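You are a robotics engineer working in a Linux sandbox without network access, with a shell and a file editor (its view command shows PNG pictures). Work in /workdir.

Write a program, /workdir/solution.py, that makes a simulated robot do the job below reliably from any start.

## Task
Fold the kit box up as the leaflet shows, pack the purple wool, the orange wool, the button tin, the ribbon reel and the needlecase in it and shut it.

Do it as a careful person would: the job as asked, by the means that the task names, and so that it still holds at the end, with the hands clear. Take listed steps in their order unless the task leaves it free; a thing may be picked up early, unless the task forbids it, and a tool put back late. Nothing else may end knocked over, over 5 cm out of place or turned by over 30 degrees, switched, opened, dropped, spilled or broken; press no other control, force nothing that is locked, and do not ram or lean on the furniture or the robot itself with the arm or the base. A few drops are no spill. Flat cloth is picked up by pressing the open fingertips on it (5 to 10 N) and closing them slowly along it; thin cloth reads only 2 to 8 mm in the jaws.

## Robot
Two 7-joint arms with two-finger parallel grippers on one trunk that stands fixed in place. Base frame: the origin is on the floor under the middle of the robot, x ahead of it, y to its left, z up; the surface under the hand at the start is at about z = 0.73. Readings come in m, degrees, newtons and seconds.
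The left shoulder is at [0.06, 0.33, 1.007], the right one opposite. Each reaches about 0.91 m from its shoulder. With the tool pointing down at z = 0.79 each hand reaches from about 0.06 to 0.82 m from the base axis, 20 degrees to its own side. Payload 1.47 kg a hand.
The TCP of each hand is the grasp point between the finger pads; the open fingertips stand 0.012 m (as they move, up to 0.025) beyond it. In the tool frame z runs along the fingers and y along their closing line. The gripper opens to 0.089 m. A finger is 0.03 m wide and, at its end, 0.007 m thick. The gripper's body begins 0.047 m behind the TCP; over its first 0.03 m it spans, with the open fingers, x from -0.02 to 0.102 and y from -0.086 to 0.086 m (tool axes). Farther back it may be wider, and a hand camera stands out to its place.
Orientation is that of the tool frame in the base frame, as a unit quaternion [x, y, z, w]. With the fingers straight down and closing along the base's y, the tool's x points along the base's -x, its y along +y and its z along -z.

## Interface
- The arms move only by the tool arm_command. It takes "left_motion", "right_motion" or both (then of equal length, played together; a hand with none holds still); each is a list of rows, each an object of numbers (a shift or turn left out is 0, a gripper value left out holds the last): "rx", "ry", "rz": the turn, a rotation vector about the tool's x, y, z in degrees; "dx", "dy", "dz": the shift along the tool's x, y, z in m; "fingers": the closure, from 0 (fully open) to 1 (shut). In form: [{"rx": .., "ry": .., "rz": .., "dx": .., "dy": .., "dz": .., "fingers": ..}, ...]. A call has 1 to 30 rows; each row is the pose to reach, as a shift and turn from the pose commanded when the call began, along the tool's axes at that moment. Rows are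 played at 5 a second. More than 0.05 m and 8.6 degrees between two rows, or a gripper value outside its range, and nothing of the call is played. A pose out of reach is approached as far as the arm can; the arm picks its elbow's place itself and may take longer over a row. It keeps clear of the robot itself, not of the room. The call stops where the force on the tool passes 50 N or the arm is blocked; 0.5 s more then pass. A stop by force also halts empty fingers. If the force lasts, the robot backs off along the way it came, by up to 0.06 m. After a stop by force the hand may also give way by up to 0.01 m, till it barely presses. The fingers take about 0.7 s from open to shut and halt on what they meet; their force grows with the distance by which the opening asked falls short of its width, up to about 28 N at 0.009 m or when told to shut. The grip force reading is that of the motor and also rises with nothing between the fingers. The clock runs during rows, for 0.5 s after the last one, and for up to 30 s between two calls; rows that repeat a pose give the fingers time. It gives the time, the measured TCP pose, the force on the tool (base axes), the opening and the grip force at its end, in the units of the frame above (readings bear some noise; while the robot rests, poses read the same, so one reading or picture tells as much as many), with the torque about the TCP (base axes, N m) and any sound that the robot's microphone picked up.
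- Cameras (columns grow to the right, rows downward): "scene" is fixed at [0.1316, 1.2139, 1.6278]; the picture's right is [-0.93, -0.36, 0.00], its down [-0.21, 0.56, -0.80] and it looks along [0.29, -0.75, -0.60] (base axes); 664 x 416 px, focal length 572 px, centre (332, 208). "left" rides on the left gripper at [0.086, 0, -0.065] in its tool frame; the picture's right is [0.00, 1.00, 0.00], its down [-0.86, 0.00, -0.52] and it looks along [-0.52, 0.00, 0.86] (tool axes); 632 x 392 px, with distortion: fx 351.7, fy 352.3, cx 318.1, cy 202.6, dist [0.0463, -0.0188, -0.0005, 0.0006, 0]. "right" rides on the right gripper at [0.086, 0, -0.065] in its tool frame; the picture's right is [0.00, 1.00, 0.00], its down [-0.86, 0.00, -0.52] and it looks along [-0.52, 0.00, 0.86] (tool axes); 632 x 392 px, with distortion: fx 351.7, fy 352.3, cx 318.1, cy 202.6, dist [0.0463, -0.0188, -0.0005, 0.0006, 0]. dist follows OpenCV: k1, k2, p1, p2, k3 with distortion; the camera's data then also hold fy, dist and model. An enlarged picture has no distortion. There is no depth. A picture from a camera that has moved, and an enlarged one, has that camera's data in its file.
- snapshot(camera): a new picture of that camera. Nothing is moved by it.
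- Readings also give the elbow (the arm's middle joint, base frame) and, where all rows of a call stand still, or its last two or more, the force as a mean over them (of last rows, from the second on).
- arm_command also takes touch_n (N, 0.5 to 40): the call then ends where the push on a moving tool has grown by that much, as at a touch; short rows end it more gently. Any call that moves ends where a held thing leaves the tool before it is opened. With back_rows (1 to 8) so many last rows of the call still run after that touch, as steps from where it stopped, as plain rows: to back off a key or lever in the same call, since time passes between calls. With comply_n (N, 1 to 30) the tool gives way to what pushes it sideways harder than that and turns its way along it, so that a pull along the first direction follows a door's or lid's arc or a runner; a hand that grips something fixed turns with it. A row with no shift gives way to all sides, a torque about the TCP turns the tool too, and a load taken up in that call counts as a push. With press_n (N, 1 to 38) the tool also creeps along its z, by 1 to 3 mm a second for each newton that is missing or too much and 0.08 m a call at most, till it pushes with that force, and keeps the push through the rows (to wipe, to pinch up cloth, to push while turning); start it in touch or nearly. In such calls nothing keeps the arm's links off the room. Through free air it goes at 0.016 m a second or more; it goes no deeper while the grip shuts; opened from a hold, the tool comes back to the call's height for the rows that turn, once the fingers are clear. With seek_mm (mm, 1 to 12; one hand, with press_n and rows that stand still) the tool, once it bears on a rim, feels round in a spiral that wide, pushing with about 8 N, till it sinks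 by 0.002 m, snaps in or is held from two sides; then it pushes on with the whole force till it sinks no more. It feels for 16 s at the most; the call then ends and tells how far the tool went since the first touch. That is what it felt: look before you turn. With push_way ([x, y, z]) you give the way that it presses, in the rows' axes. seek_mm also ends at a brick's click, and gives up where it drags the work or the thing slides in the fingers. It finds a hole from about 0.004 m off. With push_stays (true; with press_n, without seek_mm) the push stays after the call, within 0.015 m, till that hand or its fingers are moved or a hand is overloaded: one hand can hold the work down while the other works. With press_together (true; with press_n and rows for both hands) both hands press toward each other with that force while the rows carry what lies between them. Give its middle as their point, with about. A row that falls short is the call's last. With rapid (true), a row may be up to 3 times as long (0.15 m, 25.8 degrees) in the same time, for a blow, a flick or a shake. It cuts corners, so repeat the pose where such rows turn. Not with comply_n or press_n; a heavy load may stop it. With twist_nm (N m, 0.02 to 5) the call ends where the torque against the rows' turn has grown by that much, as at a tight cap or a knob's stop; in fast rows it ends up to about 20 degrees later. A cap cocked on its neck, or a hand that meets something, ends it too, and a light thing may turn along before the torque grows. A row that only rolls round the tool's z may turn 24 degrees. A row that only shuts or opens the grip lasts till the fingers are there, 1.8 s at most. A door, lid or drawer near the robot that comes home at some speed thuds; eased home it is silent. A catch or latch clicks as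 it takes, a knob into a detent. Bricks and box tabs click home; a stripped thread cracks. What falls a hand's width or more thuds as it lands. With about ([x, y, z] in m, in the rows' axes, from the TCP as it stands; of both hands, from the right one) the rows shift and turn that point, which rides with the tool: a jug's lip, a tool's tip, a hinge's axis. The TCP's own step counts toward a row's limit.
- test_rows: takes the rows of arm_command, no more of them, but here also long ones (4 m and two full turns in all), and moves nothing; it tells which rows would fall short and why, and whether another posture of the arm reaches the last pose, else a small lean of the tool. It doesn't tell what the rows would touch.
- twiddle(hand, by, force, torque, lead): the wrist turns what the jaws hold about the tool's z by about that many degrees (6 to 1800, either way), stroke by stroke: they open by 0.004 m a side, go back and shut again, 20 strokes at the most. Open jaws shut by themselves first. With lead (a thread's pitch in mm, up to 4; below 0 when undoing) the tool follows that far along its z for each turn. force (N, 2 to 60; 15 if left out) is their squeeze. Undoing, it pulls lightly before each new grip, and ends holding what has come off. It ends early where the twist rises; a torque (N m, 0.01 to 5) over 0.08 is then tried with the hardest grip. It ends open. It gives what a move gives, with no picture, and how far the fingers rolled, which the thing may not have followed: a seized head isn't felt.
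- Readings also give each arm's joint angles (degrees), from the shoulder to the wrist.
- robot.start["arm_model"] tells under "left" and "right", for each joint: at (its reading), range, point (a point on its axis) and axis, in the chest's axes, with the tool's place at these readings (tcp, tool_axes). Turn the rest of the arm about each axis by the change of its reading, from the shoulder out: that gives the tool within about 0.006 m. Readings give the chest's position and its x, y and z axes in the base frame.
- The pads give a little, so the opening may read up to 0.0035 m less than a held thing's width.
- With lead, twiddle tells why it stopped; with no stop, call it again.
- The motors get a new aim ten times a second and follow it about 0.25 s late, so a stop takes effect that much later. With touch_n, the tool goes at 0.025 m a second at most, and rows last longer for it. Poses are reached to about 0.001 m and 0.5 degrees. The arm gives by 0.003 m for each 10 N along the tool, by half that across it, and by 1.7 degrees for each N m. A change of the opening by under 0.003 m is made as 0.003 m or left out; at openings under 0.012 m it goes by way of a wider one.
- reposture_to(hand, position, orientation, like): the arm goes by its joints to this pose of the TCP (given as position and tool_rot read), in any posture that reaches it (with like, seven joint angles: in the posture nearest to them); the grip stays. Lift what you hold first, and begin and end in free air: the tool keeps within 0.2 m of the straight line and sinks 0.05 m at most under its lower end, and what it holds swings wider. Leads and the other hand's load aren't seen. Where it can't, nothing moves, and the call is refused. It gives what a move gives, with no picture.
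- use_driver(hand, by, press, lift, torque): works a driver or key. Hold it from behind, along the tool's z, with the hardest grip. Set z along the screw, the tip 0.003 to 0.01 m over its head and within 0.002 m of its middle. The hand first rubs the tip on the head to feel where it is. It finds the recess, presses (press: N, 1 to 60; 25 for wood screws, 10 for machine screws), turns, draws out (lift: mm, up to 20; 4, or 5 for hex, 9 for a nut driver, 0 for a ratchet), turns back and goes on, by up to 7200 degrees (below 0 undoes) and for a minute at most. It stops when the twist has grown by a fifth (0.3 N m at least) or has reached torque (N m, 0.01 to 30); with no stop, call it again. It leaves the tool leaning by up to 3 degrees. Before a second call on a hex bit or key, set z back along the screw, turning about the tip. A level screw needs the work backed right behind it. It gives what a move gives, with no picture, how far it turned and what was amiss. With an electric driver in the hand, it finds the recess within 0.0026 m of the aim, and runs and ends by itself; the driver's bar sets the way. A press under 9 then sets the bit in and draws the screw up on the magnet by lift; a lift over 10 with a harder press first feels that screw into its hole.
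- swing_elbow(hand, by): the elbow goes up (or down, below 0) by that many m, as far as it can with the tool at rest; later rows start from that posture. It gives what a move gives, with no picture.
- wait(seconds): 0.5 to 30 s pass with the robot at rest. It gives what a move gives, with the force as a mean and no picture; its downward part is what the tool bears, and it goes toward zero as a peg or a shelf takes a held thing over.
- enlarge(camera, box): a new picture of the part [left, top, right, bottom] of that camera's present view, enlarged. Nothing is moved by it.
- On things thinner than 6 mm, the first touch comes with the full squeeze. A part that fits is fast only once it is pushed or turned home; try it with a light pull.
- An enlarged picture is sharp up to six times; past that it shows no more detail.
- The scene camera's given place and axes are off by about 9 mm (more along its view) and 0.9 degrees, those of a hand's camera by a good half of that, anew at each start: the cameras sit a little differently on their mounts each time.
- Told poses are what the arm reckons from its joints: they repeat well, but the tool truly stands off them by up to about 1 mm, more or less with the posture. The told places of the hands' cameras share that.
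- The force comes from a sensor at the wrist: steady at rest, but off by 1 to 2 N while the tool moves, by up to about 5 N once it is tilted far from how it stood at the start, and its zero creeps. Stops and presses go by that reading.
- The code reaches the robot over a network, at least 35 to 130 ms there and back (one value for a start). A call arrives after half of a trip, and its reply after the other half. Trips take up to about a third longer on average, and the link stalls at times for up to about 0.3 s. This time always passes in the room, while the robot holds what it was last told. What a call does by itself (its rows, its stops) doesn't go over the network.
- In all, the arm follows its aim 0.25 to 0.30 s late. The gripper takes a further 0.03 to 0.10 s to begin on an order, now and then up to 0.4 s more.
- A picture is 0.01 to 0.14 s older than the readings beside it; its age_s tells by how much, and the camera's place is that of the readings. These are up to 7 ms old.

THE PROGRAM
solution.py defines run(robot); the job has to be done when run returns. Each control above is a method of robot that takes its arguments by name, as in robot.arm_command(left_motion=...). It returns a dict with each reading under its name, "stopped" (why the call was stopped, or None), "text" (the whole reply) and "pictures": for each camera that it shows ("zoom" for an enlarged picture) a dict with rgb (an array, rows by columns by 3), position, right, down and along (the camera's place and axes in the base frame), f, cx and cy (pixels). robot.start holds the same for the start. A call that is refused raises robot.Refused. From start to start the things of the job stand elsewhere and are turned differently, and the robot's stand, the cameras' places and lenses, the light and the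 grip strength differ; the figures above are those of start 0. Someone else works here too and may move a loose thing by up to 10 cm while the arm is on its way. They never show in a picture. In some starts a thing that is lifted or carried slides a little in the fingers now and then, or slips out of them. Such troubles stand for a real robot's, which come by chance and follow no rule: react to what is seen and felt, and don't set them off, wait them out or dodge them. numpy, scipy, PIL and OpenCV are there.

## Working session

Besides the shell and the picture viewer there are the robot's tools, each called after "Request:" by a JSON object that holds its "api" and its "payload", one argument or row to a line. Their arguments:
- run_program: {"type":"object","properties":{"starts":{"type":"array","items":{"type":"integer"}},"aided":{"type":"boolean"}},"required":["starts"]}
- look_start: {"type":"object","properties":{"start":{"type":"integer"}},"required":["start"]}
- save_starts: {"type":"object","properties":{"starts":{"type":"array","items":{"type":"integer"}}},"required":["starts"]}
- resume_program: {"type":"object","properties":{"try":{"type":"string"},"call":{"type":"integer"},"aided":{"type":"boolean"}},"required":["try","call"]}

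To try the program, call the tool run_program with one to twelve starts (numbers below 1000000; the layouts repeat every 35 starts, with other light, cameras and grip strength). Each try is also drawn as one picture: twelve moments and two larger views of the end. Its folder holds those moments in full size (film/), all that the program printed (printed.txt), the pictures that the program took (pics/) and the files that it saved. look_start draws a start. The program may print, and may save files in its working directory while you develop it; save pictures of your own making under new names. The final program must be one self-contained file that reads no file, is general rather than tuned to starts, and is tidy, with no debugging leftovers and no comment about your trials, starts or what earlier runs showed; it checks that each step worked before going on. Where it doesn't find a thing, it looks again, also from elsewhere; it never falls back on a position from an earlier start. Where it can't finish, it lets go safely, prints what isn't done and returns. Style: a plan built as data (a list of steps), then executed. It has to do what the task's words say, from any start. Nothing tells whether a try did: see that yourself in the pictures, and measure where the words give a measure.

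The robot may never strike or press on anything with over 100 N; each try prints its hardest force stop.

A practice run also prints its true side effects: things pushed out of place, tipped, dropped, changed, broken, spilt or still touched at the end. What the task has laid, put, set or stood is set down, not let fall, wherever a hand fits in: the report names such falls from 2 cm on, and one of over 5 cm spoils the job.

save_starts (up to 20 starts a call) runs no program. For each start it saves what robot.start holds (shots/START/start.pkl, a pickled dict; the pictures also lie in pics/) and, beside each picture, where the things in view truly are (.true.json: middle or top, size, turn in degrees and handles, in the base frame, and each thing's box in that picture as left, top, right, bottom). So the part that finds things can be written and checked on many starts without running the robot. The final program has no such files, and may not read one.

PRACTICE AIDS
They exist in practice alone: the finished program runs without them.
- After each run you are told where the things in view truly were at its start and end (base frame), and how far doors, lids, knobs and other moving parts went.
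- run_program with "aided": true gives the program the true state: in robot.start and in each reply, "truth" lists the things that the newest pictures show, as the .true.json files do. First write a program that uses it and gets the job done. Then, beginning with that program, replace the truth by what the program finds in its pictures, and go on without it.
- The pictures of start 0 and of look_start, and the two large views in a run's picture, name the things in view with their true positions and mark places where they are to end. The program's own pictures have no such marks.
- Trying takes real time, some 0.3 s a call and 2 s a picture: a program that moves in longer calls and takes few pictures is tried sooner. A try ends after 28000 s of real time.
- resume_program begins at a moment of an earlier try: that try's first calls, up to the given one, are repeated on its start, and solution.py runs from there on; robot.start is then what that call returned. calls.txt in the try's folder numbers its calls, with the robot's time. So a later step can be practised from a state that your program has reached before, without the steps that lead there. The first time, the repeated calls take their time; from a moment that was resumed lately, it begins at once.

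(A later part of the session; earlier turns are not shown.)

```bash
cd /workdir; cat src/3_arms.py src/4_job.py
```

```text
# ---------------------------------------------------------------- moving

Pose = namedtuple('Pose', 'position rot opening')
ROOM = Frame(0, 0, 0)
DOWN = -UP
WIDEST = 88.5
EASY_STRETCH = 630


def tool(camera, lean_u=0.0, lean_v=0.0):
    """The tool pointing down, with its camera on the side of that bearing and its top leaning toward +u and +v."""
    return Rotation.from_rotvec([-lean_v, lean_u, 0], degrees=True) * spin(camera) * Rotation.from_quat([1, 0, 0, 0])


def reaching(camera, lean):
    """The tool pointing down and out along the camera's bearing."""
    return tool(camera, -lean * cos(camera), -lean * sin(camera))


def pose(frame, point, rot, opening=0.0, way=UP, out=(0, 0)):
    """Brings the fingertips to a point: their middle, or the place that lies by out (tool x, y) toward way."""
    offset = np.sign(np.round(rot.inv().apply(vec(*way))[:2], 3)) * out
    beyond = np.sqrt(55 ** 2 - (opening / 2 - 9) ** 2) - 30
    return Pose(frame.out(point - rot.apply([*offset, beyond])), frame.rot * rot, opening)


def view(frame, spot, rot, distance, opening=WIDEST):
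    """Puts the hand's camera that far from a spot, with the spot a little above the middle of its picture."""
    eye = distance * vec(-sin(25), 0, cos(25)) + (86, 0, -65)
    return Pose(frame.out(vec(*spot, 0) - rot.apply(eye)), frame.rot * rot, opening)


def raised(start, height):
    return start._replace(position=start.position + UP * height)


def turn_between(first, second):
    return np.degrees((first.inv() * second).magnitude())


def stretch(hand, target):
    """How far the arm has to reach out to its wrist."""
    along = target.rot.apply(UP)
    wrist = target.position - 247 * along - SHOULDER[hand]
    return np.hypot(np.linalg.norm(np.cross(wrist, along)) - 76, wrist @ along)


class Arms:
    """Moves the hands through poses given in the room, and keeps the newest readings."""

    def __init__(self, robot):
        self.robot, self.reply, self.aim = robot, robot.start, {}
        self.mounts = {hand: np.zeros(6) for hand in HANDS}
        for hand in HANDS:
            self.aim[hand] = self.measured(hand)._replace(opening=min(self.opening(hand), WIDEST))

    def call(self, control, **arguments):
        try:
            return getattr(self.robot, control)(**arguments)
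        except self.robot.Refused as refusal:
            raise Trouble(f'the robot refused: {refusal}') from refusal

    def measured(self, hand):
        return Pose(vec(*self.reply[hand + '_position']) * 1000, Rotation.from_quat(self.reply[hand + '_tool_rot']),
                    self.opening(hand))

    def opening(self, hand):
        return self.reply[hand + '_opening'] * 1000

    def force(self, hand):
        return vec(*self.reply.get(hand + '_mean force', self.reply[hand + '_contact_force']))

    def sync(self, hand):
        """Takes the measured pose for the commanded one, as it is in free air and after a stop."""
        self.aim[hand] = self.measured(hand)._replace(opening=self.aim[hand].opening)

    def look(self, hand):
        return Shot(self.call('snapshot', camera=hand)['pictures'][hand], self.mounts[hand])

    def row(self, hand, target):
        start = self.aim[hand]
        shift = start.rot.inv().apply(target.position - start.position) / 1000
        turn = (start.rot.inv() * target.rot).as_rotvec(degrees=True)
        closure = max(0.0, 1 - (target.opening + 0.4) / 88.9) if target.opening > 0 else 1.0
        return dict(zip(('dx', 'dy', 'dz', 'rx', 'ry', 'rz', 'fingers'), map(float, (*shift, *turn, closure))))

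    def play(self, paths, **options):
        """Plays one pose a row.  Gives whether the move ended at a touch."""
        done, total = 0, min(map(len, paths.values()))
        while done < total:
            self.reply = self.call('arm_command', **options, **{
                hand + '_motion': [self.row(hand, target) for target in path[done:done + 30]]
                for hand, path in paths.items()})
            stopped = self.reply['stopped']
            played = re.search(r'row (\d+)', stopped or '')
            done = min(done + (int(played.group(1)) if played else 30), total)
            for hand, path in paths.items():
                self.aim[hand] = path[done - 1]
                if stopped or 'out of reach' in self.reply['text']:
                    self.sync(hand)
            if 'out of reach' in self.reply['text']:
                raise Trouble('a pose is out of reach')
            if stopped and 'left the tool' in stopped:
                self.move(**{hand: [path[done - 1]] for hand, path in paths.items()})
            elif stopped and 'touch_n' in options:
                return True
            elif stopped:
                raise Trouble(stopped)
        return False

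    def move(self, step=30.0, turn=8.0, dwell=0, touch=None, **routes):
        """Takes the named hands through their lists of poses together, in rows of at most step and turn."""
        paths = {hand: [self.aim[hand]] for hand in routes}
        for targets in zip(*routes.values()):
            legs = [(paths[hand], paths[hand][-1], target) for hand, target in zip(routes, targets)]
            count = max(int(np.ceil(need - 1e-6)) for _, a, b in legs for need in (
                1, np.linalg.norm(b.position - a.position) / step, turn_between(a.rot, b.rot) / turn,
                abs(b.opening - a.opening) / 30))
            for path, a, b in legs:
                path += [Pose(a.position + (b.position - a.position) * share,
                              a.rot * Rotation.from_rotvec((a.rot.inv() * b.rot).as_rotvec() * share),
                              a.opening + (b.opening - a.opening) * share)
                         for share in np.linspace(0, 1, count + 1)[1:]]
        return self.play({hand: path[1:] + path[-1:] * dwell for hand, path in paths.items()},
                         **({'touch_n': touch} if touch else {}))

    def go(self, hand, *route, **manner):
        return self.move(**manner, **{hand: route})

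    def fingers(self, hand, opening, dwell=2):
        self.go(hand, self.aim[hand]._replace(opening=opening), dwell=dwell)

    def press(self, hand, way, force, rows, **options):
        """Creeps along a way in the room till the hand pushes with that force.  The aim does not follow the creep."""
        push_way = self.aim[hand].rot.inv().apply(way / np.linalg.norm(way))
        self.play({hand: [self.aim[hand]] * rows}, press_n=force, push_way=push_way.tolist(), **options)

    def rise(self, hand, height):
        """Goes up till the TCP is at least that far over the table, drawing in if the arm is stretched."""
        target = raised(self.aim[hand], TABLE + height - self.aim[hand].position[2])
        if target.position[2] > self.aim[hand].position[2] + 1:
            inward = (SHOULDER[hand] - target.position) * (1, 1, 0)
            inward *= 1.2 * max(0.0, stretch(hand, target) - EASY_STRETCH) / np.linalg.norm(inward)
            self.go(hand, target._replace(position=target.position + inward), step=45, dwell=1)
            self.sync(hand)

    def travel(self, hand, target, height=130.0):
        """Goes to a pose by way of free air, at least that far over the table."""
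        self.rise(hand, height)
        above = raised(target, max(0.0, TABLE + height - target.position[2]))
        if turn_between(self.aim[hand].rot, above.rot) > 50:
            heading = bearing(above.position - SHOULDER[hand]) * (1 if hand == 'right' else -1)
            self.reply = self.call('reposture_to', hand=hand, position=(above.position / 1000).tolist(),
                                   orientation=above.rot.as_quat().tolist(), like=[heading, 20, 0, 85, 0, 60, 0])
            self.sync(hand)
            if self.reply['stopped']:
                raise Trouble(self.reply['stopped'])
        self.go(hand, above, target, step=45)


# ---------------------------------------------------------------- keeping track

WORK = Frame(480, 168, -4)
PARKED = {'left': pose(ROOM, (380, 420, 260), tool(0), WIDEST), 'right': pose(ROOM, (420, -200, 260), tool(0), WIDEST)}

# The hand that steadies the box: where it presses and how hard (None: it grips), and how the other one looks on.
Hold = namedtuple('Hold', 'hand spot rot force watch')
BASE_BY_RIGHT = Hold('right', (0, -50), tool(-90, 0, -25), 35, ((0, 30), 90))
BASE_BY_LEFT = Hold('left', (0, 50), tool(90, 0, 25), 30, ((0, -50), -90))
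FRONT_WALL = Hold('right', (0, -73), tool(0), None, ((0, 90), 90))
LID = Hold('right', (0, 160), tool(-90, 0, -30), 35, ((0, 200), 90))
TRAY = Hold('right', (-35, -15), tool(-90, 0, -30), 25, ((0, 110), 90))
FROM_THE_FRONT = ((0, 10), -90)


class Job:
    """The arms, and what is known of the box and the things."""

    def __init__(self, robot):
        self.arms, self.box, self.hold = Arms(robot), None, None
        self.folds, self.things = {}, {}


def other(hand):
    return 'left' if hand == 'right' else 'right'


def free_hand(job):
    """The hand that can look at the box, with the spot to look at and its camera's bearing."""
    return (other(job.hold.hand), *job.hold.watch) if job.hold else ('right', *FROM_THE_FRONT)


def clearance(job):
    """A height at which a hand passes over the box."""
    return 130 if job.folds.get('back', 0) < 10 else 230


def recognise(job, shot, folds):
    """Takes the box's place from a picture, searching round about if it was moved.  Gives whether it was seen."""
    loose = {name: 4.0 for name in folds}
    for searching in (False, True):
        guess = search(shot, job.box, folds, 140, range(-45, 46, 3)) if searching else job.box
        box, fitted, agreeing, visible = fit([shot], guess, folds, loose)
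        if agreeing > max(250, 0.45 * visible):
            job.box, job.folds = box, fitted
            return True
    return False


def look_at_box(job, *creases):
    """Measures the box's place and the given creases, from one side after another till the picture agrees."""
    hand, spot, camera = free_hand(job)
    for swing, distance in ((0, 330), (-50 if camera > 0 else 50, 380), (0, 450)):
        job.arms.travel(hand, view(job.box, spot, tool(camera + swing), distance), clearance(job))
        shot = job.arms.look(hand)
        if recognise(job, shot, job.folds):
            for name in creases:
                job.folds[name] = likeliest_fold(shot, job.box, job.folds, name)
            return
    raise Trouble('the box is not to be seen')


def require(job, least, most, *creases):
    look_at_box(job, *creases)
    for name in creases:
        if not least < job.folds[name] < most:
            raise Trouble(f'the crease {name} stands at {job.folds[name]:.0f} degrees')


def pin(job, hand, contact, force):
    """Sets the shut fingertips down on the box and leaves them pressing."""
    job.arms.travel(hand, raised(contact, 7))
    job.arms.go(hand, contact, step=2)
    job.arms.press(hand, DOWN, force, 9, push_stays=True, comply_n=1)
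    job.arms.sync(hand)
    if job.arms.force(hand)[2] < force / 2:
        raise Trouble('the box is not held down')


def unpin(job, hand):
    job.arms.sync(hand)
    job.arms.press(hand, DOWN, 1, 6, comply_n=1)
    job.arms.sync(hand)


def take_hold(job, hold):
    """Steadies the box in the given way, or leaves it free."""
    arms = job.arms
    if job.hold is hold:
        return
    if job.hold:
        hand, force, job.hold = job.hold.hand, job.hold.force, None
        if force:
            unpin(job, hand)
        else:
            arms.fingers(hand, 30)
        arms.rise(hand, 130)
    if hold:
        spot, camera = hold.watch
        arms.travel(other(hold.hand), view(job.box, spot, tool(camera), 330), clearance(job))
        if hold.force:
            pin(job, hold.hand, pose(job.box, (*hold.spot, CARD), hold.rot, 0, DOWN, (15, 6)), hold.force)
        else:
            arms.travel(hold.hand, pose(job.box, (*hold.spot, 22), hold.rot, 30))
            arms.go(hold.hand, pose(job.box, (*hold.spot, 22), hold.rot), dwell=2)
        job.hold = hold
        if not hold.force and not 7 < arms.opening(hold.hand) < 13:
            raise Trouble('the front wall is not in the grip')
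        look_at_box(job)


# ---------------------------------------------------------------- the things

TABLE_VIEWS = [view(ROOM, spot, reaching(camera, 25), distance) for spot, camera, distance in (
    ((630, -80), 80, 500), ((560, -120), 0, 520), ((520, 120), 45, 480), ((400, -100), 45, 480))]
SLOTS = {'purple wool': (-46, -26), 'orange wool': (9, -26), 'button tin': (21, 38), 'ribbon reel': (-42, 37),
         'needlecase': (56, -18.5)}
Grasp = namedtuple('Grasp', 'camera lean width')


def survey(job, names):
    """Finds the named things, from one view after another.  Gives the pictures."""
    shots, missing = [], set(names)
    for target in TABLE_VIEWS:
        job.arms.travel('right', target, clearance(job))
        shots.append(job.arms.look('right'))
        for name in list(missing):
            place = find_thing(shots[-1], name, (620, -30), 400)
            if place:
                job.things[name] = place
                missing.remove(name)
        if not missing:
            return shots
    raise Trouble(f'not found: {", ".join(missing)}')


def grip_pose(place, grasp):
    """The fingers round a thing, their lowest corner just over the table.  The grasp goes by the thing's heading."""
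    beyond = 0.22 * grasp.lean
    return pose(place, (beyond * cos(grasp.camera), beyond * sin(grasp.camera), 4 + 15 * sin(grasp.lean)),
                reaching(grasp.camera, grasp.lean), grasp.width)


def choose_grasp(name, place):
    """The plainest grasp that is in reach: upright and across the thing, if that can be."""
    length, width = THINGS[name][:2]
    outward = bearing(place.origin - SHOULDER['right']) - place.yaw
    ways = [(0, outward, width)] if length == width else [
        (abs(askew), askew, width) for askew in range(-30, 31, 10)] + [(length - 25, 90, length)]
    options = []
    for cost, camera, span in ways:
        for lean in (0, 15, 25, 35, 45, 55):
            usual = outward if lean else -10 - place.yaw
            grasp = Grasp(usual + wrap(camera - usual, 180), lean, span)
            strain = max(0.0, stretch('right', raised(grip_pose(place, grasp), 30)) - EASY_STRETCH + 8)
            options.append((cost + lean + 8 * strain, grasp))
    return min(options)[1]


def approach(job, name):
    """Brings the right hand close before a thing, measures where it lies now and gives the grasp for it."""
    for _ in range(4):
        before = job.things[name]
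        grasp = choose_grasp(name, before)
        target = grip_pose(before, grasp)
        job.arms.travel('right', Pose(target.position - target.rot.apply(UP * 110), target.rot, WIDEST), 100)
        place = find_thing(job.arms.look('right'), name, before.origin, 150)
        if not place:
            survey(job, [name])
            continue
        job.things[name] = Frame(*place.origin[:2], before.yaw + wrap(place.yaw - before.yaw, 180))
        if job.things[name].near(before, 25, 15):
            return grasp
    raise Trouble(f'the {name} is not to be seen')


def check_grip(job, name, grasp):
    if not grasp.width - 6 < job.arms.opening('right') < grasp.width + 5:
        raise Trouble(f'the {name} is not in the grip')


def pick_up(job, name, grasp):
    arms, opened = job.arms, grip_pose(job.things[name], grasp)._replace(opening=min(grasp.width + 28, WIDEST))
    arms.go('right', raised(opened, 45), raised(opened, 18), step=45)
    if arms.go('right', opened, step=4, touch=4):
        raise Trouble(f'the fingers came down on the {name}')
    arms.fingers('right', grasp.width - 10)
    check_grip(job, name, grasp)
    arms.go('right', raised(arms.aim['right'], 26))


def set_down(job, name, grasp, target, spread):
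    """Lowers the held thing till it bears, and lets go."""
    arms, closed = job.arms, target._replace(opening=job.arms.aim['right'].opening)
    check_grip(job, name, grasp)
    if not arms.go('right', raised(closed, -6), step=4, touch=3):
        raise Trouble(f'the {name} found no rest')
    arms.fingers('right', arms.opening('right') + spread)
    arms.rise('right', 130)


def in_the_way(job, points, margin=0):
    """For each point, whether a thing that lay there would be met by the box or by the hands at work on it."""
    def within(frame, half, front):
        u, v, _ = frame.into(points).T
        return (np.abs(u) < half + margin) & (front - margin < v) & (v < 360 + margin)

    if job.folds:
        zones = [(job.box, 180, -170)]
    else:
        zones = [(WORK, 235, -170), (WORK, 150, -250)]
        zones += [(frame, *zone) for frame in slide(job.box, WORK) for zone in ((195, -190), (150, -230))]
    return np.any([within(*zone) for zone in zones], 0)


def put_aside(job, name, shots):
    """Moves a thing to the nearest spot that the pictures show bare and that is out of the way and in easy reach."""
    grasp = approach(job, name)
    place, spots = job.things[name], grid((480, -120), 240, 10, 0).reshape(-1, 3)
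    distance = np.linalg.norm((spots - SHOULDER['right'])[:, :2], axis=1)
    free = np.any([bare_table(shot, spots, 42) for shot in shots], 0) & ~in_the_way(job, spots, 10)
    free &= (300 + 4 * grasp.lean < distance) & (distance < 680)
    for neighbour in set(job.things) - {name}:
        free &= np.linalg.norm(spots - job.things[neighbour].origin, axis=1) > 85
    if not free.any():
        raise Trouble(f'there is no room to put the {name} aside')
    spot = min(spots[free], key=lambda spot: np.linalg.norm(spot - place.origin))
    swing = bearing(spot - SHOULDER['right']) - bearing(place.origin - SHOULDER['right'])
    goal = Frame(*spot[:2], place.yaw + swing)
    pick_up(job, name, grasp)
    target = grip_pose(goal, grasp)._replace(opening=job.arms.aim['right'].opening)
    job.arms.go('right', raised(target, 26), raised(target, 10), step=25)
    set_down(job, name, grasp, target, 20)
    job.things[name] = Frame(*spot[:2], goal.yaw if THINGS[name][0] > THINGS[name][1] else 0)


def make_room(job):
    job.arms.travel('left', PARKED['left'])
    for _ in range(len(THINGS) + 2):
        shots = survey(job, THINGS)
        obstacles = [name for name, place in job.things.items() if in_the_way(job, place.origin[None])[0]]
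        if not obstacles:
            return
        put_aside(job, min(obstacles, key=lambda name: job.things[name].origin[1]), shots)
    raise Trouble('things still lie in the way')


def pack(job, name):
    arms = job.arms
    arms.travel('left', PARKED['left'], clearance(job))
    grasp = approach(job, name)
    if grasp.lean or grasp.width != THINGS[name][1]:
        put_aside(job, name, survey(job, [name]))
        grasp = approach(job, name)
    pick_up(job, name, grasp)

    def over_slot(height):
        return pose(job.box, (*SLOTS[name], CARD + 4 + height), tool(-90), grasp.width)._replace(opening=grasp.width - 10)

    beside = pose(job.box, (0, -150, 30), tool(-90), grasp.width - 10)
    arms.go('right', beside, raised(beside, 100), step=35, dwell=1)
    check_grip(job, name, grasp)
    if not recognise(job, arms.look('right'), job.folds):
        raise Trouble('the box is not to be seen')
    arms.go('right', over_slot(75), over_slot(55))
    set_down(job, name, grasp, over_slot(0), 6)
    arms.travel('right', view(job.box, (0, 10), tool(-90), 300))
    shot = arms.look('right')
    recognise(job, shot, job.folds)
    place = find_thing(shot, name, job.box.origin, 150, CARD)
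    if not place or (np.abs(job.box.into(place.origin)[:2]) > (75, 55)).any():
        raise Trouble(f'the {name} is not in the box')
    job.things[name] = place


# ---------------------------------------------------------------- the flat blank

# Each notch: its tip, and the outward normals of its two edges.
NOTCHES = {'right': ((-93.3, -133.2), ((0, -1), (-1, 0))), 'left': ((99.6, 129.2), ((0, 1), (0.743, -0.669)))}
# Each view: the v of the spot looked at, the camera's bearing and the lean.
FIRST_VIEWS = {'left': ((150, 0, 25), (-20, 0, 25), (64, -90, 15), (64, 90, 0))}
FULL_VIEWS = {'right': ((-50, -94, 0), (-100, 0, 25), (20, 80, 30)),
              'left': ((64, -90, 20), (190, 0, 25), (-60, 0, 25), (30, 86, 0))}


def find_blank(job):
    job.arms.travel('right', PARKED['right'])
    first = job.box.out((0, 64, 0))[:2] if job.box else (540, 240)
    for spot, camera in ((first, 0), ((600, 280), -60), ((450, 150), 0), ((560, 380), 0)):
        job.arms.travel('left', view(ROOM, spot, reaching(camera, 25), 480))
        shot = job.arms.look('left')
        guess = search(shot, Frame(*spot, 0), {}, 240, range(-180, 180, 4))
        box, _, agreeing, _ = fit([shot], guess, {})
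        if agreeing > 600:
            job.box = box
            return
    raise Trouble('the flat box is not to be seen')


def slide(start, goal):
    """The places by which the blank slides to the goal, turning about its middle."""
    middle, turn = vec(0, 64, 0), wrap(goal.yaw - start.yaw)
    shift = goal.out(middle) - start.out(middle)
    for share in np.linspace(0, 1, int(max(np.linalg.norm(shift) / 10, abs(turn) / 3)) + 2):
        yaw = start.yaw + turn * share
        yield Frame(*(start.out(middle) + shift * min(1.0, 1.5 * share) - spin(yaw).apply(middle))[:2], yaw)


def peg(frame, notch, rot, lean, back=0.0):
    """The leaning, shut fingertips on the table, snug in a notch of the blank's edge or that far out of it."""
    apex, normals = notch
    along, across = (frame.rot.inv().apply(rot.apply(axis))[:2] for axis in ((1, 0, 0), (0, 1, 0)))
    corners = np.array([along / cos(lean) * run + across * side for side in (-8, 8)
                        for run in (CARD * cos(lean) / sin(lean), -CARD * sin(lean) / cos(lean))])
    point = np.linalg.solve(normals, normals @ apex - (corners @ normals.T).min(0))
    point += back * normals.sum(0) / np.linalg.norm(normals.sum(0))
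    return pose(ROOM, frame.out((*point, -1)) - ROOM.origin, rot, 0, DOWN, (15, 0))


def cage(hand, frames, notch):
    """The poses by which a fingertip enters a notch and goes with it, leaning the way that suits the arm best."""
    def strain(way):
        stretches = [stretch(hand, target) for target in way]
        return max(0.0, max(stretches) - EASY_STRETCH + 15) + max(0.0, 290 - min(stretches))

    outward = bearing(frames[0].out((*notch[0], 0)) - SHOULDER[hand])
    choices = [(-90, 35), (-60, 35), (-30, 35), (0, 35)] if hand == 'left' else [(outward, 35), (outward, 48)]
    return min(([peg(frames[0], notch, reaching(camera, lean), lean, 25)]
                + [peg(frame, notch, reaching(camera, lean), lean) for frame in frames]
                for camera, lean in choices), key=strain)


def square_blank(job):
    """Slides the blank to the work place between two fingertips, set into opposite notches of its edge."""
    arms = job.arms
    find_blank(job)
    if job.box.near(WORK, 12, 3):
        return
    frames, side = list(slide(job.box, WORK)), 1 if wrap(job.box.yaw) > -20 else -1
    ways = {hand: cage(hand, frames, [np.multiply(part, (side, 1)) for part in notch])
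            for hand, notch in NOTCHES.items()}
    for hand, way in ways.items():
        arms.travel(hand, raised(way[0], 70))
    arms.move(**{hand: [raised(way[0], 8)] for hand, way in ways.items()})
    arms.move(step=3, **{hand: way[:1] for hand, way in ways.items()})
    arms.move(step=8, **{hand: way[1:2] for hand, way in ways.items()})
    arms.move(dwell=1, **{hand: way[2:] for hand, way in ways.items()})
    arms.move(step=20, **{hand: [raised(way[-1], 7), raised(way[-1], 60)] for hand, way in ways.items()})
    job.box = WORK
    find_blank(job)
    if not job.box.near(WORK, 12, 3):
        raise Trouble('the blank does not lie square')


def calibrate(job, views):
    """Measures the blank from several sides, and with it how the hands' cameras sit on their mounts."""
    shots = []
    for hand in views:
        job.arms.travel(other(hand), PARKED[other(hand)])
        for v, camera, lean in views[hand]:
            job.arms.travel(hand, view(ROOM, job.box.out((0, v, 0))[:2], reaching(camera, lean), 330))
            shots.append(job.arms.look(hand))
    job.box, _, agreeing, visible = fit(shots, job.box, {}, mounts=[job.arms.mounts[hand] for hand in views])
    if agreeing < 0.6 * visible:
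        find_blank(job)
        raise Trouble('the pictures of the blank disagree')
```

```bash
cd /workdir; cat src/5_fold.py dev.py build.py
```

```text
# ---------------------------------------------------------------- folding

class Crease:
    """Poses in the plane square to a crease: so far out from it and so far up."""

    def __init__(self, box, name, width, camera, opening):
        self.box, self.width, self.camera, self.opening = box, width, camera, opening
        self.root, self.outward = (vec(*pair, 0) for pair in PANELS[name][1:3])

    def pad(self, out, up, opening=None, lean=0.0, side=1):
        """Puts the pad of the outer finger there, or with side -1 that of the inner one."""
        opening = opening or self.opening
        return pose(self.box, self.root + self.outward * out + UP * up, tool(self.camera, *self.outward[:2] * lean),
                    opening, self.outward * side, (0, opening / 2))

    def behind(self, angle, lean=0.0):
        """The outer pad on the back of the panel as it stands at that angle."""
        out = 0.75 * self.width
        return self.pad(out * cos(angle) + 1.5 * sin(angle), 1.5 + out * sin(angle) - 1.5 * cos(angle), lean=lean)


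def lift_edge(job, hand, crease, force=10.0):
    """Presses a finger's pad on the edge of a flat panel and swings it up."""
    arms, edge, radius = job.arms, crease.width, crease.width - force / 2
    for _ in range(3):
        arms.travel(hand, crease.pad(edge + 7, 7, lean=3))
        through = crease.pad(edge + 7, -5, lean=3)
        if not arms.go(hand, through, step=3, touch=2):
            continue
        level = arms.aim[hand].position[2] - through.position[2] - 7
        arms.go(hand, crease.pad(edge + 5, level, lean=3), crease.pad(edge, level, lean=3), step=4)
        arms.press(hand, crease.box.rot.apply(-crease.outward), force, 7)
        arc = [crease.pad(radius * cos(angle), level + radius * sin(angle), lean=3)
               for angle in (0, 1.5, 3.5, 6, 9, 12, 16, *range(20, 66, 5))]
        arms.aim[hand] = arc[0]
        arms.go(hand, *arc[1:])
        if np.linalg.norm(arms.force(hand)) > 0.3 * force:
            return
    raise Trouble('the edge slips off the finger')


def bend_over(job, hand, crease, angle, lean=0.0, force=None):
    """Bends a lifted panel over so far that it springs back to where it belongs."""
    arms = job.arms
    arms.go(hand, *(crease.behind(a, lean) for a in np.linspace(90, angle, 9)), step=7, dwell=1)
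    if force:
        arms.press(hand, crease.box.rot.apply(DOWN - 0.3 * crease.outward), force, 26)
    arms.go(hand, *(crease.behind(a, lean) for a in np.linspace(angle, 80, 6)[1:]),
            crease.pad(20, 45, lean=lean), crease.pad(20, 85, lean=lean), dwell=1)
    arms.sync(hand)


def raise_sides(job):
    for side in (1, -1):
        if job.folds.get(('side', side), 0) < 75:
            crease = Crease(job.box, ('side', side), 48.5, 90, 80)
            lift_edge(job, 'left', crease)
            bend_over(job, 'left', crease, 160, force=31)
            job.folds.update({('side', side): 90, ('ear', side, 1): -37, ('ear', side, -1): -37})
    require(job, 75, 105, ('side', 1), ('side', -1))


def turn_ears(job, end):
    """Sweeps the two ears at one end inward with the shut fingertips, well past square."""
    hand = other(job.hold.hand)

    def tip(side, u, beyond, lean, height=14):
        return pose(job.box, (side * u, end * (73.3 + beyond), height), tool(0, side * lean, 30 * end), 0,
                    (0, -end, 0), (0, 7))

    for side in (1, -1):
        if job.folds['ear', side, end] < 65:
            job.arms.travel(hand, tip(side, 165, 26, 8))
            job.arms.go(hand, *(tip(side, *at) for at in ((135, 38, 8), (100, 42, 8), (77, 34, 8))), step=14)
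            job.arms.go(hand, *(tip(side, *at) for at in ((58, 15, 2), (53, -3, -3), (53, -28, -8), (62, -37, -8))),
                        step=12, dwell=16)
            job.arms.go(hand, *(tip(side, *at) for at in ((50, -25, -8), (50, -3, -3), (50, 22, 0), (50, 22, 0, 85))),
                        step=20)
            job.folds['ear', side, end] = 86
    require(job, 65, 115, ('ear', 1, end), ('ear', -1, end))


def crease_front(job):
    """Raises the front wall and creases its upper half over the ears."""
    crease = Crease(job.box, 'front', 102, 0, 80)

    def behind(angle, opening=30):
        return crease.pad(2 * cos(angle) - 38 * sin(angle) - 2, 52 + 38 * cos(angle) + 2 * sin(angle), opening, 12)

    lift_edge(job, 'right', crease, 6)
    job.arms.go('right', crease.pad(22, 88, 50, 8), behind(0, 35), step=8, dwell=1)
    job.arms.go('right', *map(behind, (15, 30, 45, 60, 75)), dwell=3)
    job.arms.go('right', *map(behind, (60, 45, 30, 15)), crease.pad(20, 92, 30, 12), crease.pad(60, 105, 30, 20), step=12)
    job.folds.update(front=48, top=29, inner=2)
    job.arms.rise('right', 170)
    require(job, 25, 80, 'front')


def lock_front(job):
    """Rolls the inner wall down with one finger while the other backs the front wall, and clicks its tabs home."""
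    arms, crease = job.arms, Crease(job.box, 'front', 102, 0, 50)

    def rolled(angle, lean, opening=None, radius=36):
        out, up = 3 * cos(angle) - radius * sin(angle) - 4, 52 + radius * cos(angle) + 3 * sin(angle)
        return crease.pad(out, up, opening or (1.5 - out) / cos(lean), lean, -1)

    def astride(v, height, opening):
        return pose(job.box, (0, v, height), tool(0), opening)

    arms.travel('right', crease.pad(80, 62, 50, 45, -1), 170)
    arms.go('right', crease.pad(50, 76, 50, 45, -1), crease.pad(20, 86, 50, 45, -1), rolled(20, 45, 50, 38),
            rolled(45, 45, 55, 38), rolled(70, 42, 58, 38), step=12, dwell=1)
    for angle, lean in ((90, 33), (110, 24), (130, 16), (150, 8), (165, 3)):
        arms.go('right', rolled(angle, lean), step=6, turn=4, dwell=1)
    arms.go('right', astride(-64, 20, 30), astride(-63.5, 3, 31), step=4, dwell=2)
    for place in ((-65, 3, 22), (-67, 4, 0), (-70, 7, 0), (-73, 10, 0), (-72.5, 5, 12)):
        arms.go('right', astride(*place), step=3, dwell=3)
    arms.go('right', astride(-72.5, 12, 30), astride(-73, 65, 30), astride(-73, 62, 0), dwell=2)
    arms.go('right', astride(-73, 56, 0), step=3)
    arms.press('right', DOWN, 22, 12)
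    arms.sync('right')
    arms.rise('right', 130)
    job.folds.update({name: 90 for name in ('front', 'top', 'inner', ('side', 1), ('side', -1), ('ear', 1, -1),
                                            ('ear', -1, -1))})
    require(job, 80, 100, 'front')


def fold_wings(job):
    for side in (1, -1):
        if job.folds.get(('wing', side), 0) < 78:
            crease = Crease(job.box, ('wing', side), 41, 90, 80)
            lift_edge(job, 'left', crease)
            bend_over(job, 'left', crease, 184)
            job.folds['wing', side] = 90
    require(job, 78, 110, ('wing', 1), ('wing', -1))


def fold_flap(job):
    crease = Crease(job.box, 'flap', 40.3, 0, 30)
    lift_edge(job, 'left', crease)
    bend_over(job, 'left', crease, 118, lean=15)
    job.folds['flap'] = 54
    require(job, 30, 80, 'flap')


def raise_back(job):
    """Takes the lid by a wing and stands the back wall up; it springs back half way."""
    def on_wing(angle, opening, back=0):
        rot = tool(-90, 0, 50 - angle)
        point = vec(92, 76.5 + 125 * cos(angle) - 20 * sin(angle), 1.5 + 125 * sin(angle) + 20 * cos(angle))
        return pose(job.box, point - rot.apply(UP * back), rot, opening)

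    arms = job.arms
    arms.travel('left', on_wing(0, 36, 150))
    arms.go('left', on_wing(0, 36))
    arms.go('left', on_wing(0, 0), dwell=1)
    if not 1 < arms.opening('left') < 6:
        raise Trouble('the wing is not in the grip')
    arms.go('left', *(on_wing(angle, 0) for angle in (*range(6, 91, 6), 94)), dwell=14)
    arms.go('left', *(on_wing(angle, 0) for angle in range(86, 49, -6)), dwell=1)
    arms.go('left', on_wing(50, 30), on_wing(50, 30), on_wing(50, 30, 120), dwell=1)
    job.folds['back'] = 39
    require(job, 22, 100, 'back')


def shut(job):
    """The left hand pushes the lid over and holds it while the right one tucks its flap in behind the front wall."""
    arms = job.arms
    look_at_box(job)
    box = job.box

    def behind_lid(back, lid, out, lean, opening=0):
        angle = back + lid
        point = (0, 76.5 + 49.1 * cos(back) + out * cos(angle) + 1.5 * sin(angle),
                 1.5 + 49.1 * sin(back) + out * sin(angle) - 1.5 * cos(angle))
        touching = 7 if angle + lean < 180 else 0 if opening else -7
        return pose(box, point, tool(0, 0, lean), opening, (0, -1, 0), (0, opening / 2 + touching))

    def astride(ajar, opening=80):
        lean = ajar + np.degrees(np.arcsin((11.7 * cos(ajar) - 2 * sin(ajar)) / opening))
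        return pose(box, (0, 78.5, 40.4), tool(0, 0, lean), opening, (0, 1, 0), (0, opening / 2))

    def in_front(v, height, lean):
        return pose(box, (0, v, height), tool(-90, 0, -lean), 0, (0, 1, 0), (15, 7))

    def on_flap(ajar, flap, deeper, lean):
        angle = flap - ajar
        return in_front(76.5 - 143.1 * cos(ajar) - 26 * cos(angle) - 1.5 * sin(angle) + deeper,
                        50.6 + 143.1 * sin(ajar) - 26 * sin(angle) + 1.5 * cos(angle), lean)

    arms.travel('left', pose(box, (0, 320, 70), tool(0, 0, 50)), 230)
    pin(job, 'right', pose(box, (0, -77.5, 52), tool(-90, 0, -20), 0, (0, 1, 0), (9, 0)), 18)
    arms.go('left', pose(box, (0, 300, 45), tool(0, 0, 50)), *(behind_lid(back, 0, 120, 50) for back in range(20, 91, 10)),
            *(behind_lid(90, *at) for at in ((10, 100, 50), (22, 85, 48), (35, 80, 45), (48, 80, 36))), step=20, dwell=1)
    arms.go('left', *(behind_lid(90, *at) for at in ((48, 80, 32, 30), (52, 80, 30, 60), (58, 80, 27, 86))), dwell=1)
    arms.go('left', astride(30, 86), astride(30), step=6, turn=3, dwell=1)
    unpin(job, 'right')
    arms.go('right', raised(arms.aim['right'], 3), in_front(-112, 62, 20), in_front(-112, 125, 12), on_flap(30, 35, 0, 8))
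    arms.move(left=[astride(24)], right=[on_flap(24, 45, 0, 8)], step=6, dwell=1)
    arms.go('right', *(on_flap(24, *at) for at in ((60, 0, 8), (75, 1, 6), (90, 3, 4), (105, 5, 2), (114, 7, 1))),
            step=3, dwell=1)
    arms.move(left=[astride(ajar) for ajar in (20, 16, 12)],
              right=[on_flap(ajar, 90 + ajar, 7, 1) for ajar in (20, 16, 12)], step=2, dwell=1)
    arms.go('right', in_front(-80, 60, 1), in_front(-110, 90, 10), step=8)
    arms.go('left', astride(6), astride(-1), step=4, turn=1.5, dwell=10)
    arms.go('left', astride(4), astride(10, 88), step=4, turn=2, dwell=1)
    arms.rise('left', 130)
    arms.travel('left', PARKED['left'])
    job.folds.update(back=90, lid=90, flap=90)
    require(job, 84, 100, 'lid')


# ---------------------------------------------------------------- the plan

Step = namedtuple('Step', 'what hold action arguments', defaults=[()])
PLAN = [
    Step('find the flat box', None, find_blank),
    Step('measure the blank where it lies', None, calibrate, [FIRST_VIEWS]),
    Step('make room for folding', None, make_room),
    Step('lay the blank square', None, square_blank),
    Step('measure the blank at the work place', None, calibrate, [FULL_VIEWS]),
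    Step('raise the side walls', BASE_BY_RIGHT, raise_sides),
    Step('turn in the front ears', BASE_BY_LEFT, turn_ears, [-1]),
    Step('raise the front wall', BASE_BY_LEFT, crease_front),
    Step('roll the front wall over and lock it', BASE_BY_LEFT, lock_front),
    Step('turn in the back ears', FRONT_WALL, turn_ears, [1]),
    Step('fold the wings', LID, fold_wings),
    Step('fold the flap', LID, fold_flap),
    Step('raise the back wall', TRAY, raise_back),
    *(Step(f'pack the {name}', None, pack, [name]) for name in THINGS),
    Step('shut the lid', None, shut),
]
ATTEMPTS = 3


def let_go(job):
    """Frees the box and brings both hands up clear of it."""
    with suppress(Trouble):
        take_hold(job, None)
    for hand in HANDS:
        with suppress(Trouble):
            job.arms.sync(hand)
            job.arms.fingers(hand, min(max(job.arms.aim[hand].opening, job.arms.opening(hand) + 10), WIDEST))
            job.arms.rise(hand, 200)


def carry_out(job, step):
    for _ in range(ATTEMPTS):
        try:
            take_hold(job, step.hold)
            step.action(job, *step.arguments)
            return True
        except Trouble as trouble:
            print(f'{step.what}: {trouble}')
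            let_go(job)
    return False


def run(robot):
    job = Job(robot)
    for number, step in enumerate(PLAN):
        if not carry_out(job, step):
            print('Not done:', '; '.join(step.what for step in PLAN[number:]))
            return
    job.arms.travel('right', PARKED['right'])
    print('The box is folded, packed and shut.')


# ================================================================ development overlay
import builtins, inspect, pickle, base64, traceback, time
_log = open('log.txt', 'w'); _det = open('detail.txt', 'w')
D = dict(n=0, truth={}, cur={}, old={}, job=None, t=0, states=[], shots=[])
def print(*a):
    builtins.print(f"[{D['t']:.0f} #{D['n']}]", *a, file=_log, flush=True); builtins.print('   >>', *a, file=_det, flush=True)
_NM = {'front wall': 'front', 'wall top': 'top', 'inner wall': 'inner', 'back wall': 'back', 'lid': 'lid', 'lid flap': 'flap'}
for _w, _s in (('left', -1), ('right', 1)):
    _NM.update({_w + ' side': ('side', _s), _w + ' lid wing': ('wing', _s), _w + ' front ear': ('ear', _s, -1), _w + ' back ear': ('ear', _s, 1)})
def _short(k): return k[:3] if isinstance(k, str) else k[0][0] + ''.join('+' if x > 0 else '-' for x in k[1:])
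def _tf(name):
    t = D['truth'].get(name)
    return t and Frame(*np.array(t['centre'][:2]) * 1000, t['yaw'])
def _tfolds(src='truth'): return {_NM[n[8:]]: t['now'] for n, t in D[src].items() if n[8:] in _NM}
def _err(F, name='kit box', span=360):
    G = _tf(name)
    return '' if not G or not F else 'err(%.1f %.1f %.1f)' % (*G.into(F.origin)[:2], wrap(F.yaw - G.yaw, span))
def _note(r):
    if r.get('truth') is not None:
        D['cur'] = {t['name']: t for t in r['truth']}; D['truth'].update(D['cur'])
    D['t'] = r.get('time_s', D['t'])
_call = Arms.call
def _logged(self, control, **kw):
    r = _call(self, control, **kw); D['n'] += 1; _note(r)
    who = [f for f in inspect.stack(0)[1:9] if f.function not in ('play', 'move', 'go', '<dictcomp>', '_logged', 'call', 'carry_out', 'run', '_carry', '_run') and f.filename == __file__ if True]
    B = D['job'].box if D['job'] and D['job'].box else ROOM
    o = f"#{D['n']} {D['t']:.1f} " + '<'.join(f'{f.function}:{f.lineno}' for f in who[:2])
    if control != 'snapshot':
        for h in HANDS:
            f = B.rot.inv().apply(r.get(h + '_mean force', r[h + '_contact_force']))
            if np.linalg.norm(f) > 1.2: o += f" {h[0].upper()}(%.0f %.0f %.0f)" % tuple(f)
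            if h + '_motion' in kw: o += f" w{r[h + '_opening'] * 1000:.1f}"
    for k, v in _tfolds('cur').items():
        if abs(v - D['old'].get(k, 0)) > 1.5: o += f' {_short(k)}={v:.0f}'; D['old'][k] = v
    for k in ('kit box', *THINGS):
        t = D['cur'].get(k)
        if t:
            now = np.r_[np.array(t['centre']) * 1000, t['yaw'], t['tilt']]
            if np.abs(now - D['old'].get(k, now + 9)).max() > 1.5:
                D['old'][k] = now; G = _tf('kit box')
                p = G.into(now[:3]) if k != 'kit box' and G and np.linalg.norm(G.origin - now[:3]) < 130 else now[:3] - (0, 0, TABLE)
                o += f' {k[:3].upper()}[%.0f %.0f %.0f y%.0f t%.0f]' % (*p, *now[3:])
    if r.get('stopped'): o += ' STOP ' + r['stopped'][11:75]
    o += ''.join(' ' + l[:150] for l in r.get('text', '').split('\n') if 'heard' in l or 'out of reach' in l)
    builtins.print(o, file=_det, flush=True)
    if control == 'snapshot' and D['job']:
        j = D['job']; fr = lambda F: F and (*F.origin[:2], F.yaw)
        D['shots'].append(dict(n=D['n'], hand=kw['camera'], who=[f.function for f in who], box=fr(j.box), folds=dict(j.folds), mount=self.mounts[kw['camera']].copy(),
                               truth=dict(D['truth']), cur=list(D['cur']), tfolds=_tfolds(), things={k: fr(v) for k, v in j.things.items()}, step=D.get('step')))
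        pickle.dump(D['shots'], open('shots.pkl', 'wb'))
    return r
Arms.call = _logged
_fit = fit
def fit(shots, frame, folds, *a, **k):
    out = _fit(shots, frame, folds, *a, **k)
    print('  fit %.0f %.0f %.1f' % (*out[0].origin[:2], out[0].yaw), _err(out[0]), out[2], '/', out[3])
    return out
_likeliest = likeliest_fold
def likeliest_fold(shot, frame, folds, name, *a):
    x = _likeliest(shot, frame, folds, name, *a); t = _tfolds().get(name)
    print('  fold', name, x, 'true', t)
    return t if TRUE_FOLDS and t is not None else x
_find = find_thing
def find_thing(shot, name, middle, half, *a):
    F = _find(shot, name, middle, half, *a)
    if half < 200 or not F: print('  thing', name, F and np.round([*F.origin[:2], F.yaw]), _err(F, name, 180))
    return F
_recognise = recognise
def recognise(job, shot, folds):
    ok = _recognise(job, shot, folds); G = _tf('kit box')
    if TRUE_BOX and G and not (ok and job.box.near(G, 4, 2)):
        print('  ** box replaced by the truth'); job.box = G; job.folds = {**folds, **{k: v for k, v in _tfolds().items() if k in folds}}; return True
    return ok
_HOLDS = [None, BASE_BY_RIGHT, BASE_BY_LEFT, FRONT_WALL, LID, TRAY]
_carry = carry_out
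def carry_out(job, step):
    fr = lambda F: F and (*F.origin[:2], F.yaw); D['step'] = step.what
    D['states'].append(dict(what=step.what, n=D['n'], box=fr(job.box), folds=dict(job.folds), things={k: fr(v) for k, v in job.things.items()},
        hold=[i for i, h in enumerate(_HOLDS) if h is job.hold][0], mounts={h: m.copy() for h, m in job.arms.mounts.items()},
        aim={h: (p.position, p.rot.as_quat(), p.opening) for h, p in job.arms.aim.items()}, truth=dict(D['truth']),
        extra={k: v for k, v in vars(job).items() if k not in ('arms', 'box', 'folds', 'things', 'hold') and not isinstance(v, (Frame, Grasp))}))
    pickle.dump(D['states'], open('states.pkl', 'wb'))
    if UNTIL and UNTIL in step.what: raise SystemExit
    print('==', step.what, '(cpu %.0f)' % time.process_time())
    return _carry(job, step)
_Job = Job
def Job(robot):
    job = D['job'] = _Job(robot); _note(robot.start)
    if STATE:
        s = pickle.loads(base64.b64decode(STATE)); D['n'] = s['n']; D['truth'] = {**s['truth'], **D['truth']}
        job.box = s['box'] and Frame(*s['box']); job.folds = s['folds']; job.things = {k: Frame(*v) for k, v in s['things'].items()}; job.hold = _HOLDS[s['hold']]
        vars(job).update(s['extra'])
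        for h in HANDS:
            job.arms.mounts[h][:] = s['mounts'][h]; p, q, w = s['aim'][h]; job.arms.aim[h] = Pose(p, Rotation.from_quat(q), w)
        del PLAN[:[x.what for x in PLAN].index(s['what'])]
    return job
_run = run
def run(robot):
    try: _run(robot)
    except SystemExit: pass
    except Exception: print(traceback.format_exc()[-900:])
    print('end', ' '.join(f'{_short(k)}={v:.0f}' for k, v in _tfolds().items()))
"""build.py final | build.py [truebox] [truefolds] [until=..] [from=RUN:step]"""
import sys,glob,pickle,base64,py_compile
src=''.join(open(f).read() for f in sorted(glob.glob('/workdir/src/[1-9]*.py')))
A=sys.argv[1:]; kv=dict(a.split('=',1) for a in A if '=' in a)
if 'final' not in A:
    state=None
    if 'from' in kv:
        run,what=kv['from'].split(':'); d=glob.glob(f'/workdir/runs/{run}*'); assert len(d)==1,d
        s=[s for s in pickle.load(open(d[0]+'/states.pkl','rb')) if what in s['what']][0]
        state=base64.b64encode(pickle.dumps(s)).decode(); print('resume',d[0].split('/')[-1],'call',s['n'],s['what'])
    src+=open('/workdir/dev.py').read().replace('__file__','_logged.__code__.co_filename')+f"TRUE_BOX={'truebox' in A}; TRUE_FOLDS={'truefolds' in A}; UNTIL={kv.get('until')!r}\nSTATE={state!r}\n"
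open('/workdir/solution.py','w').write(src); py_compile.compile('/workdir/solution.py',doraise=True)
```

```bash
cd /workdir; python3 build.py truebox truefolds; ls runs | tail -5
```

```text
047_start9
048_start0
048_start30
048_start6
048_start8
```

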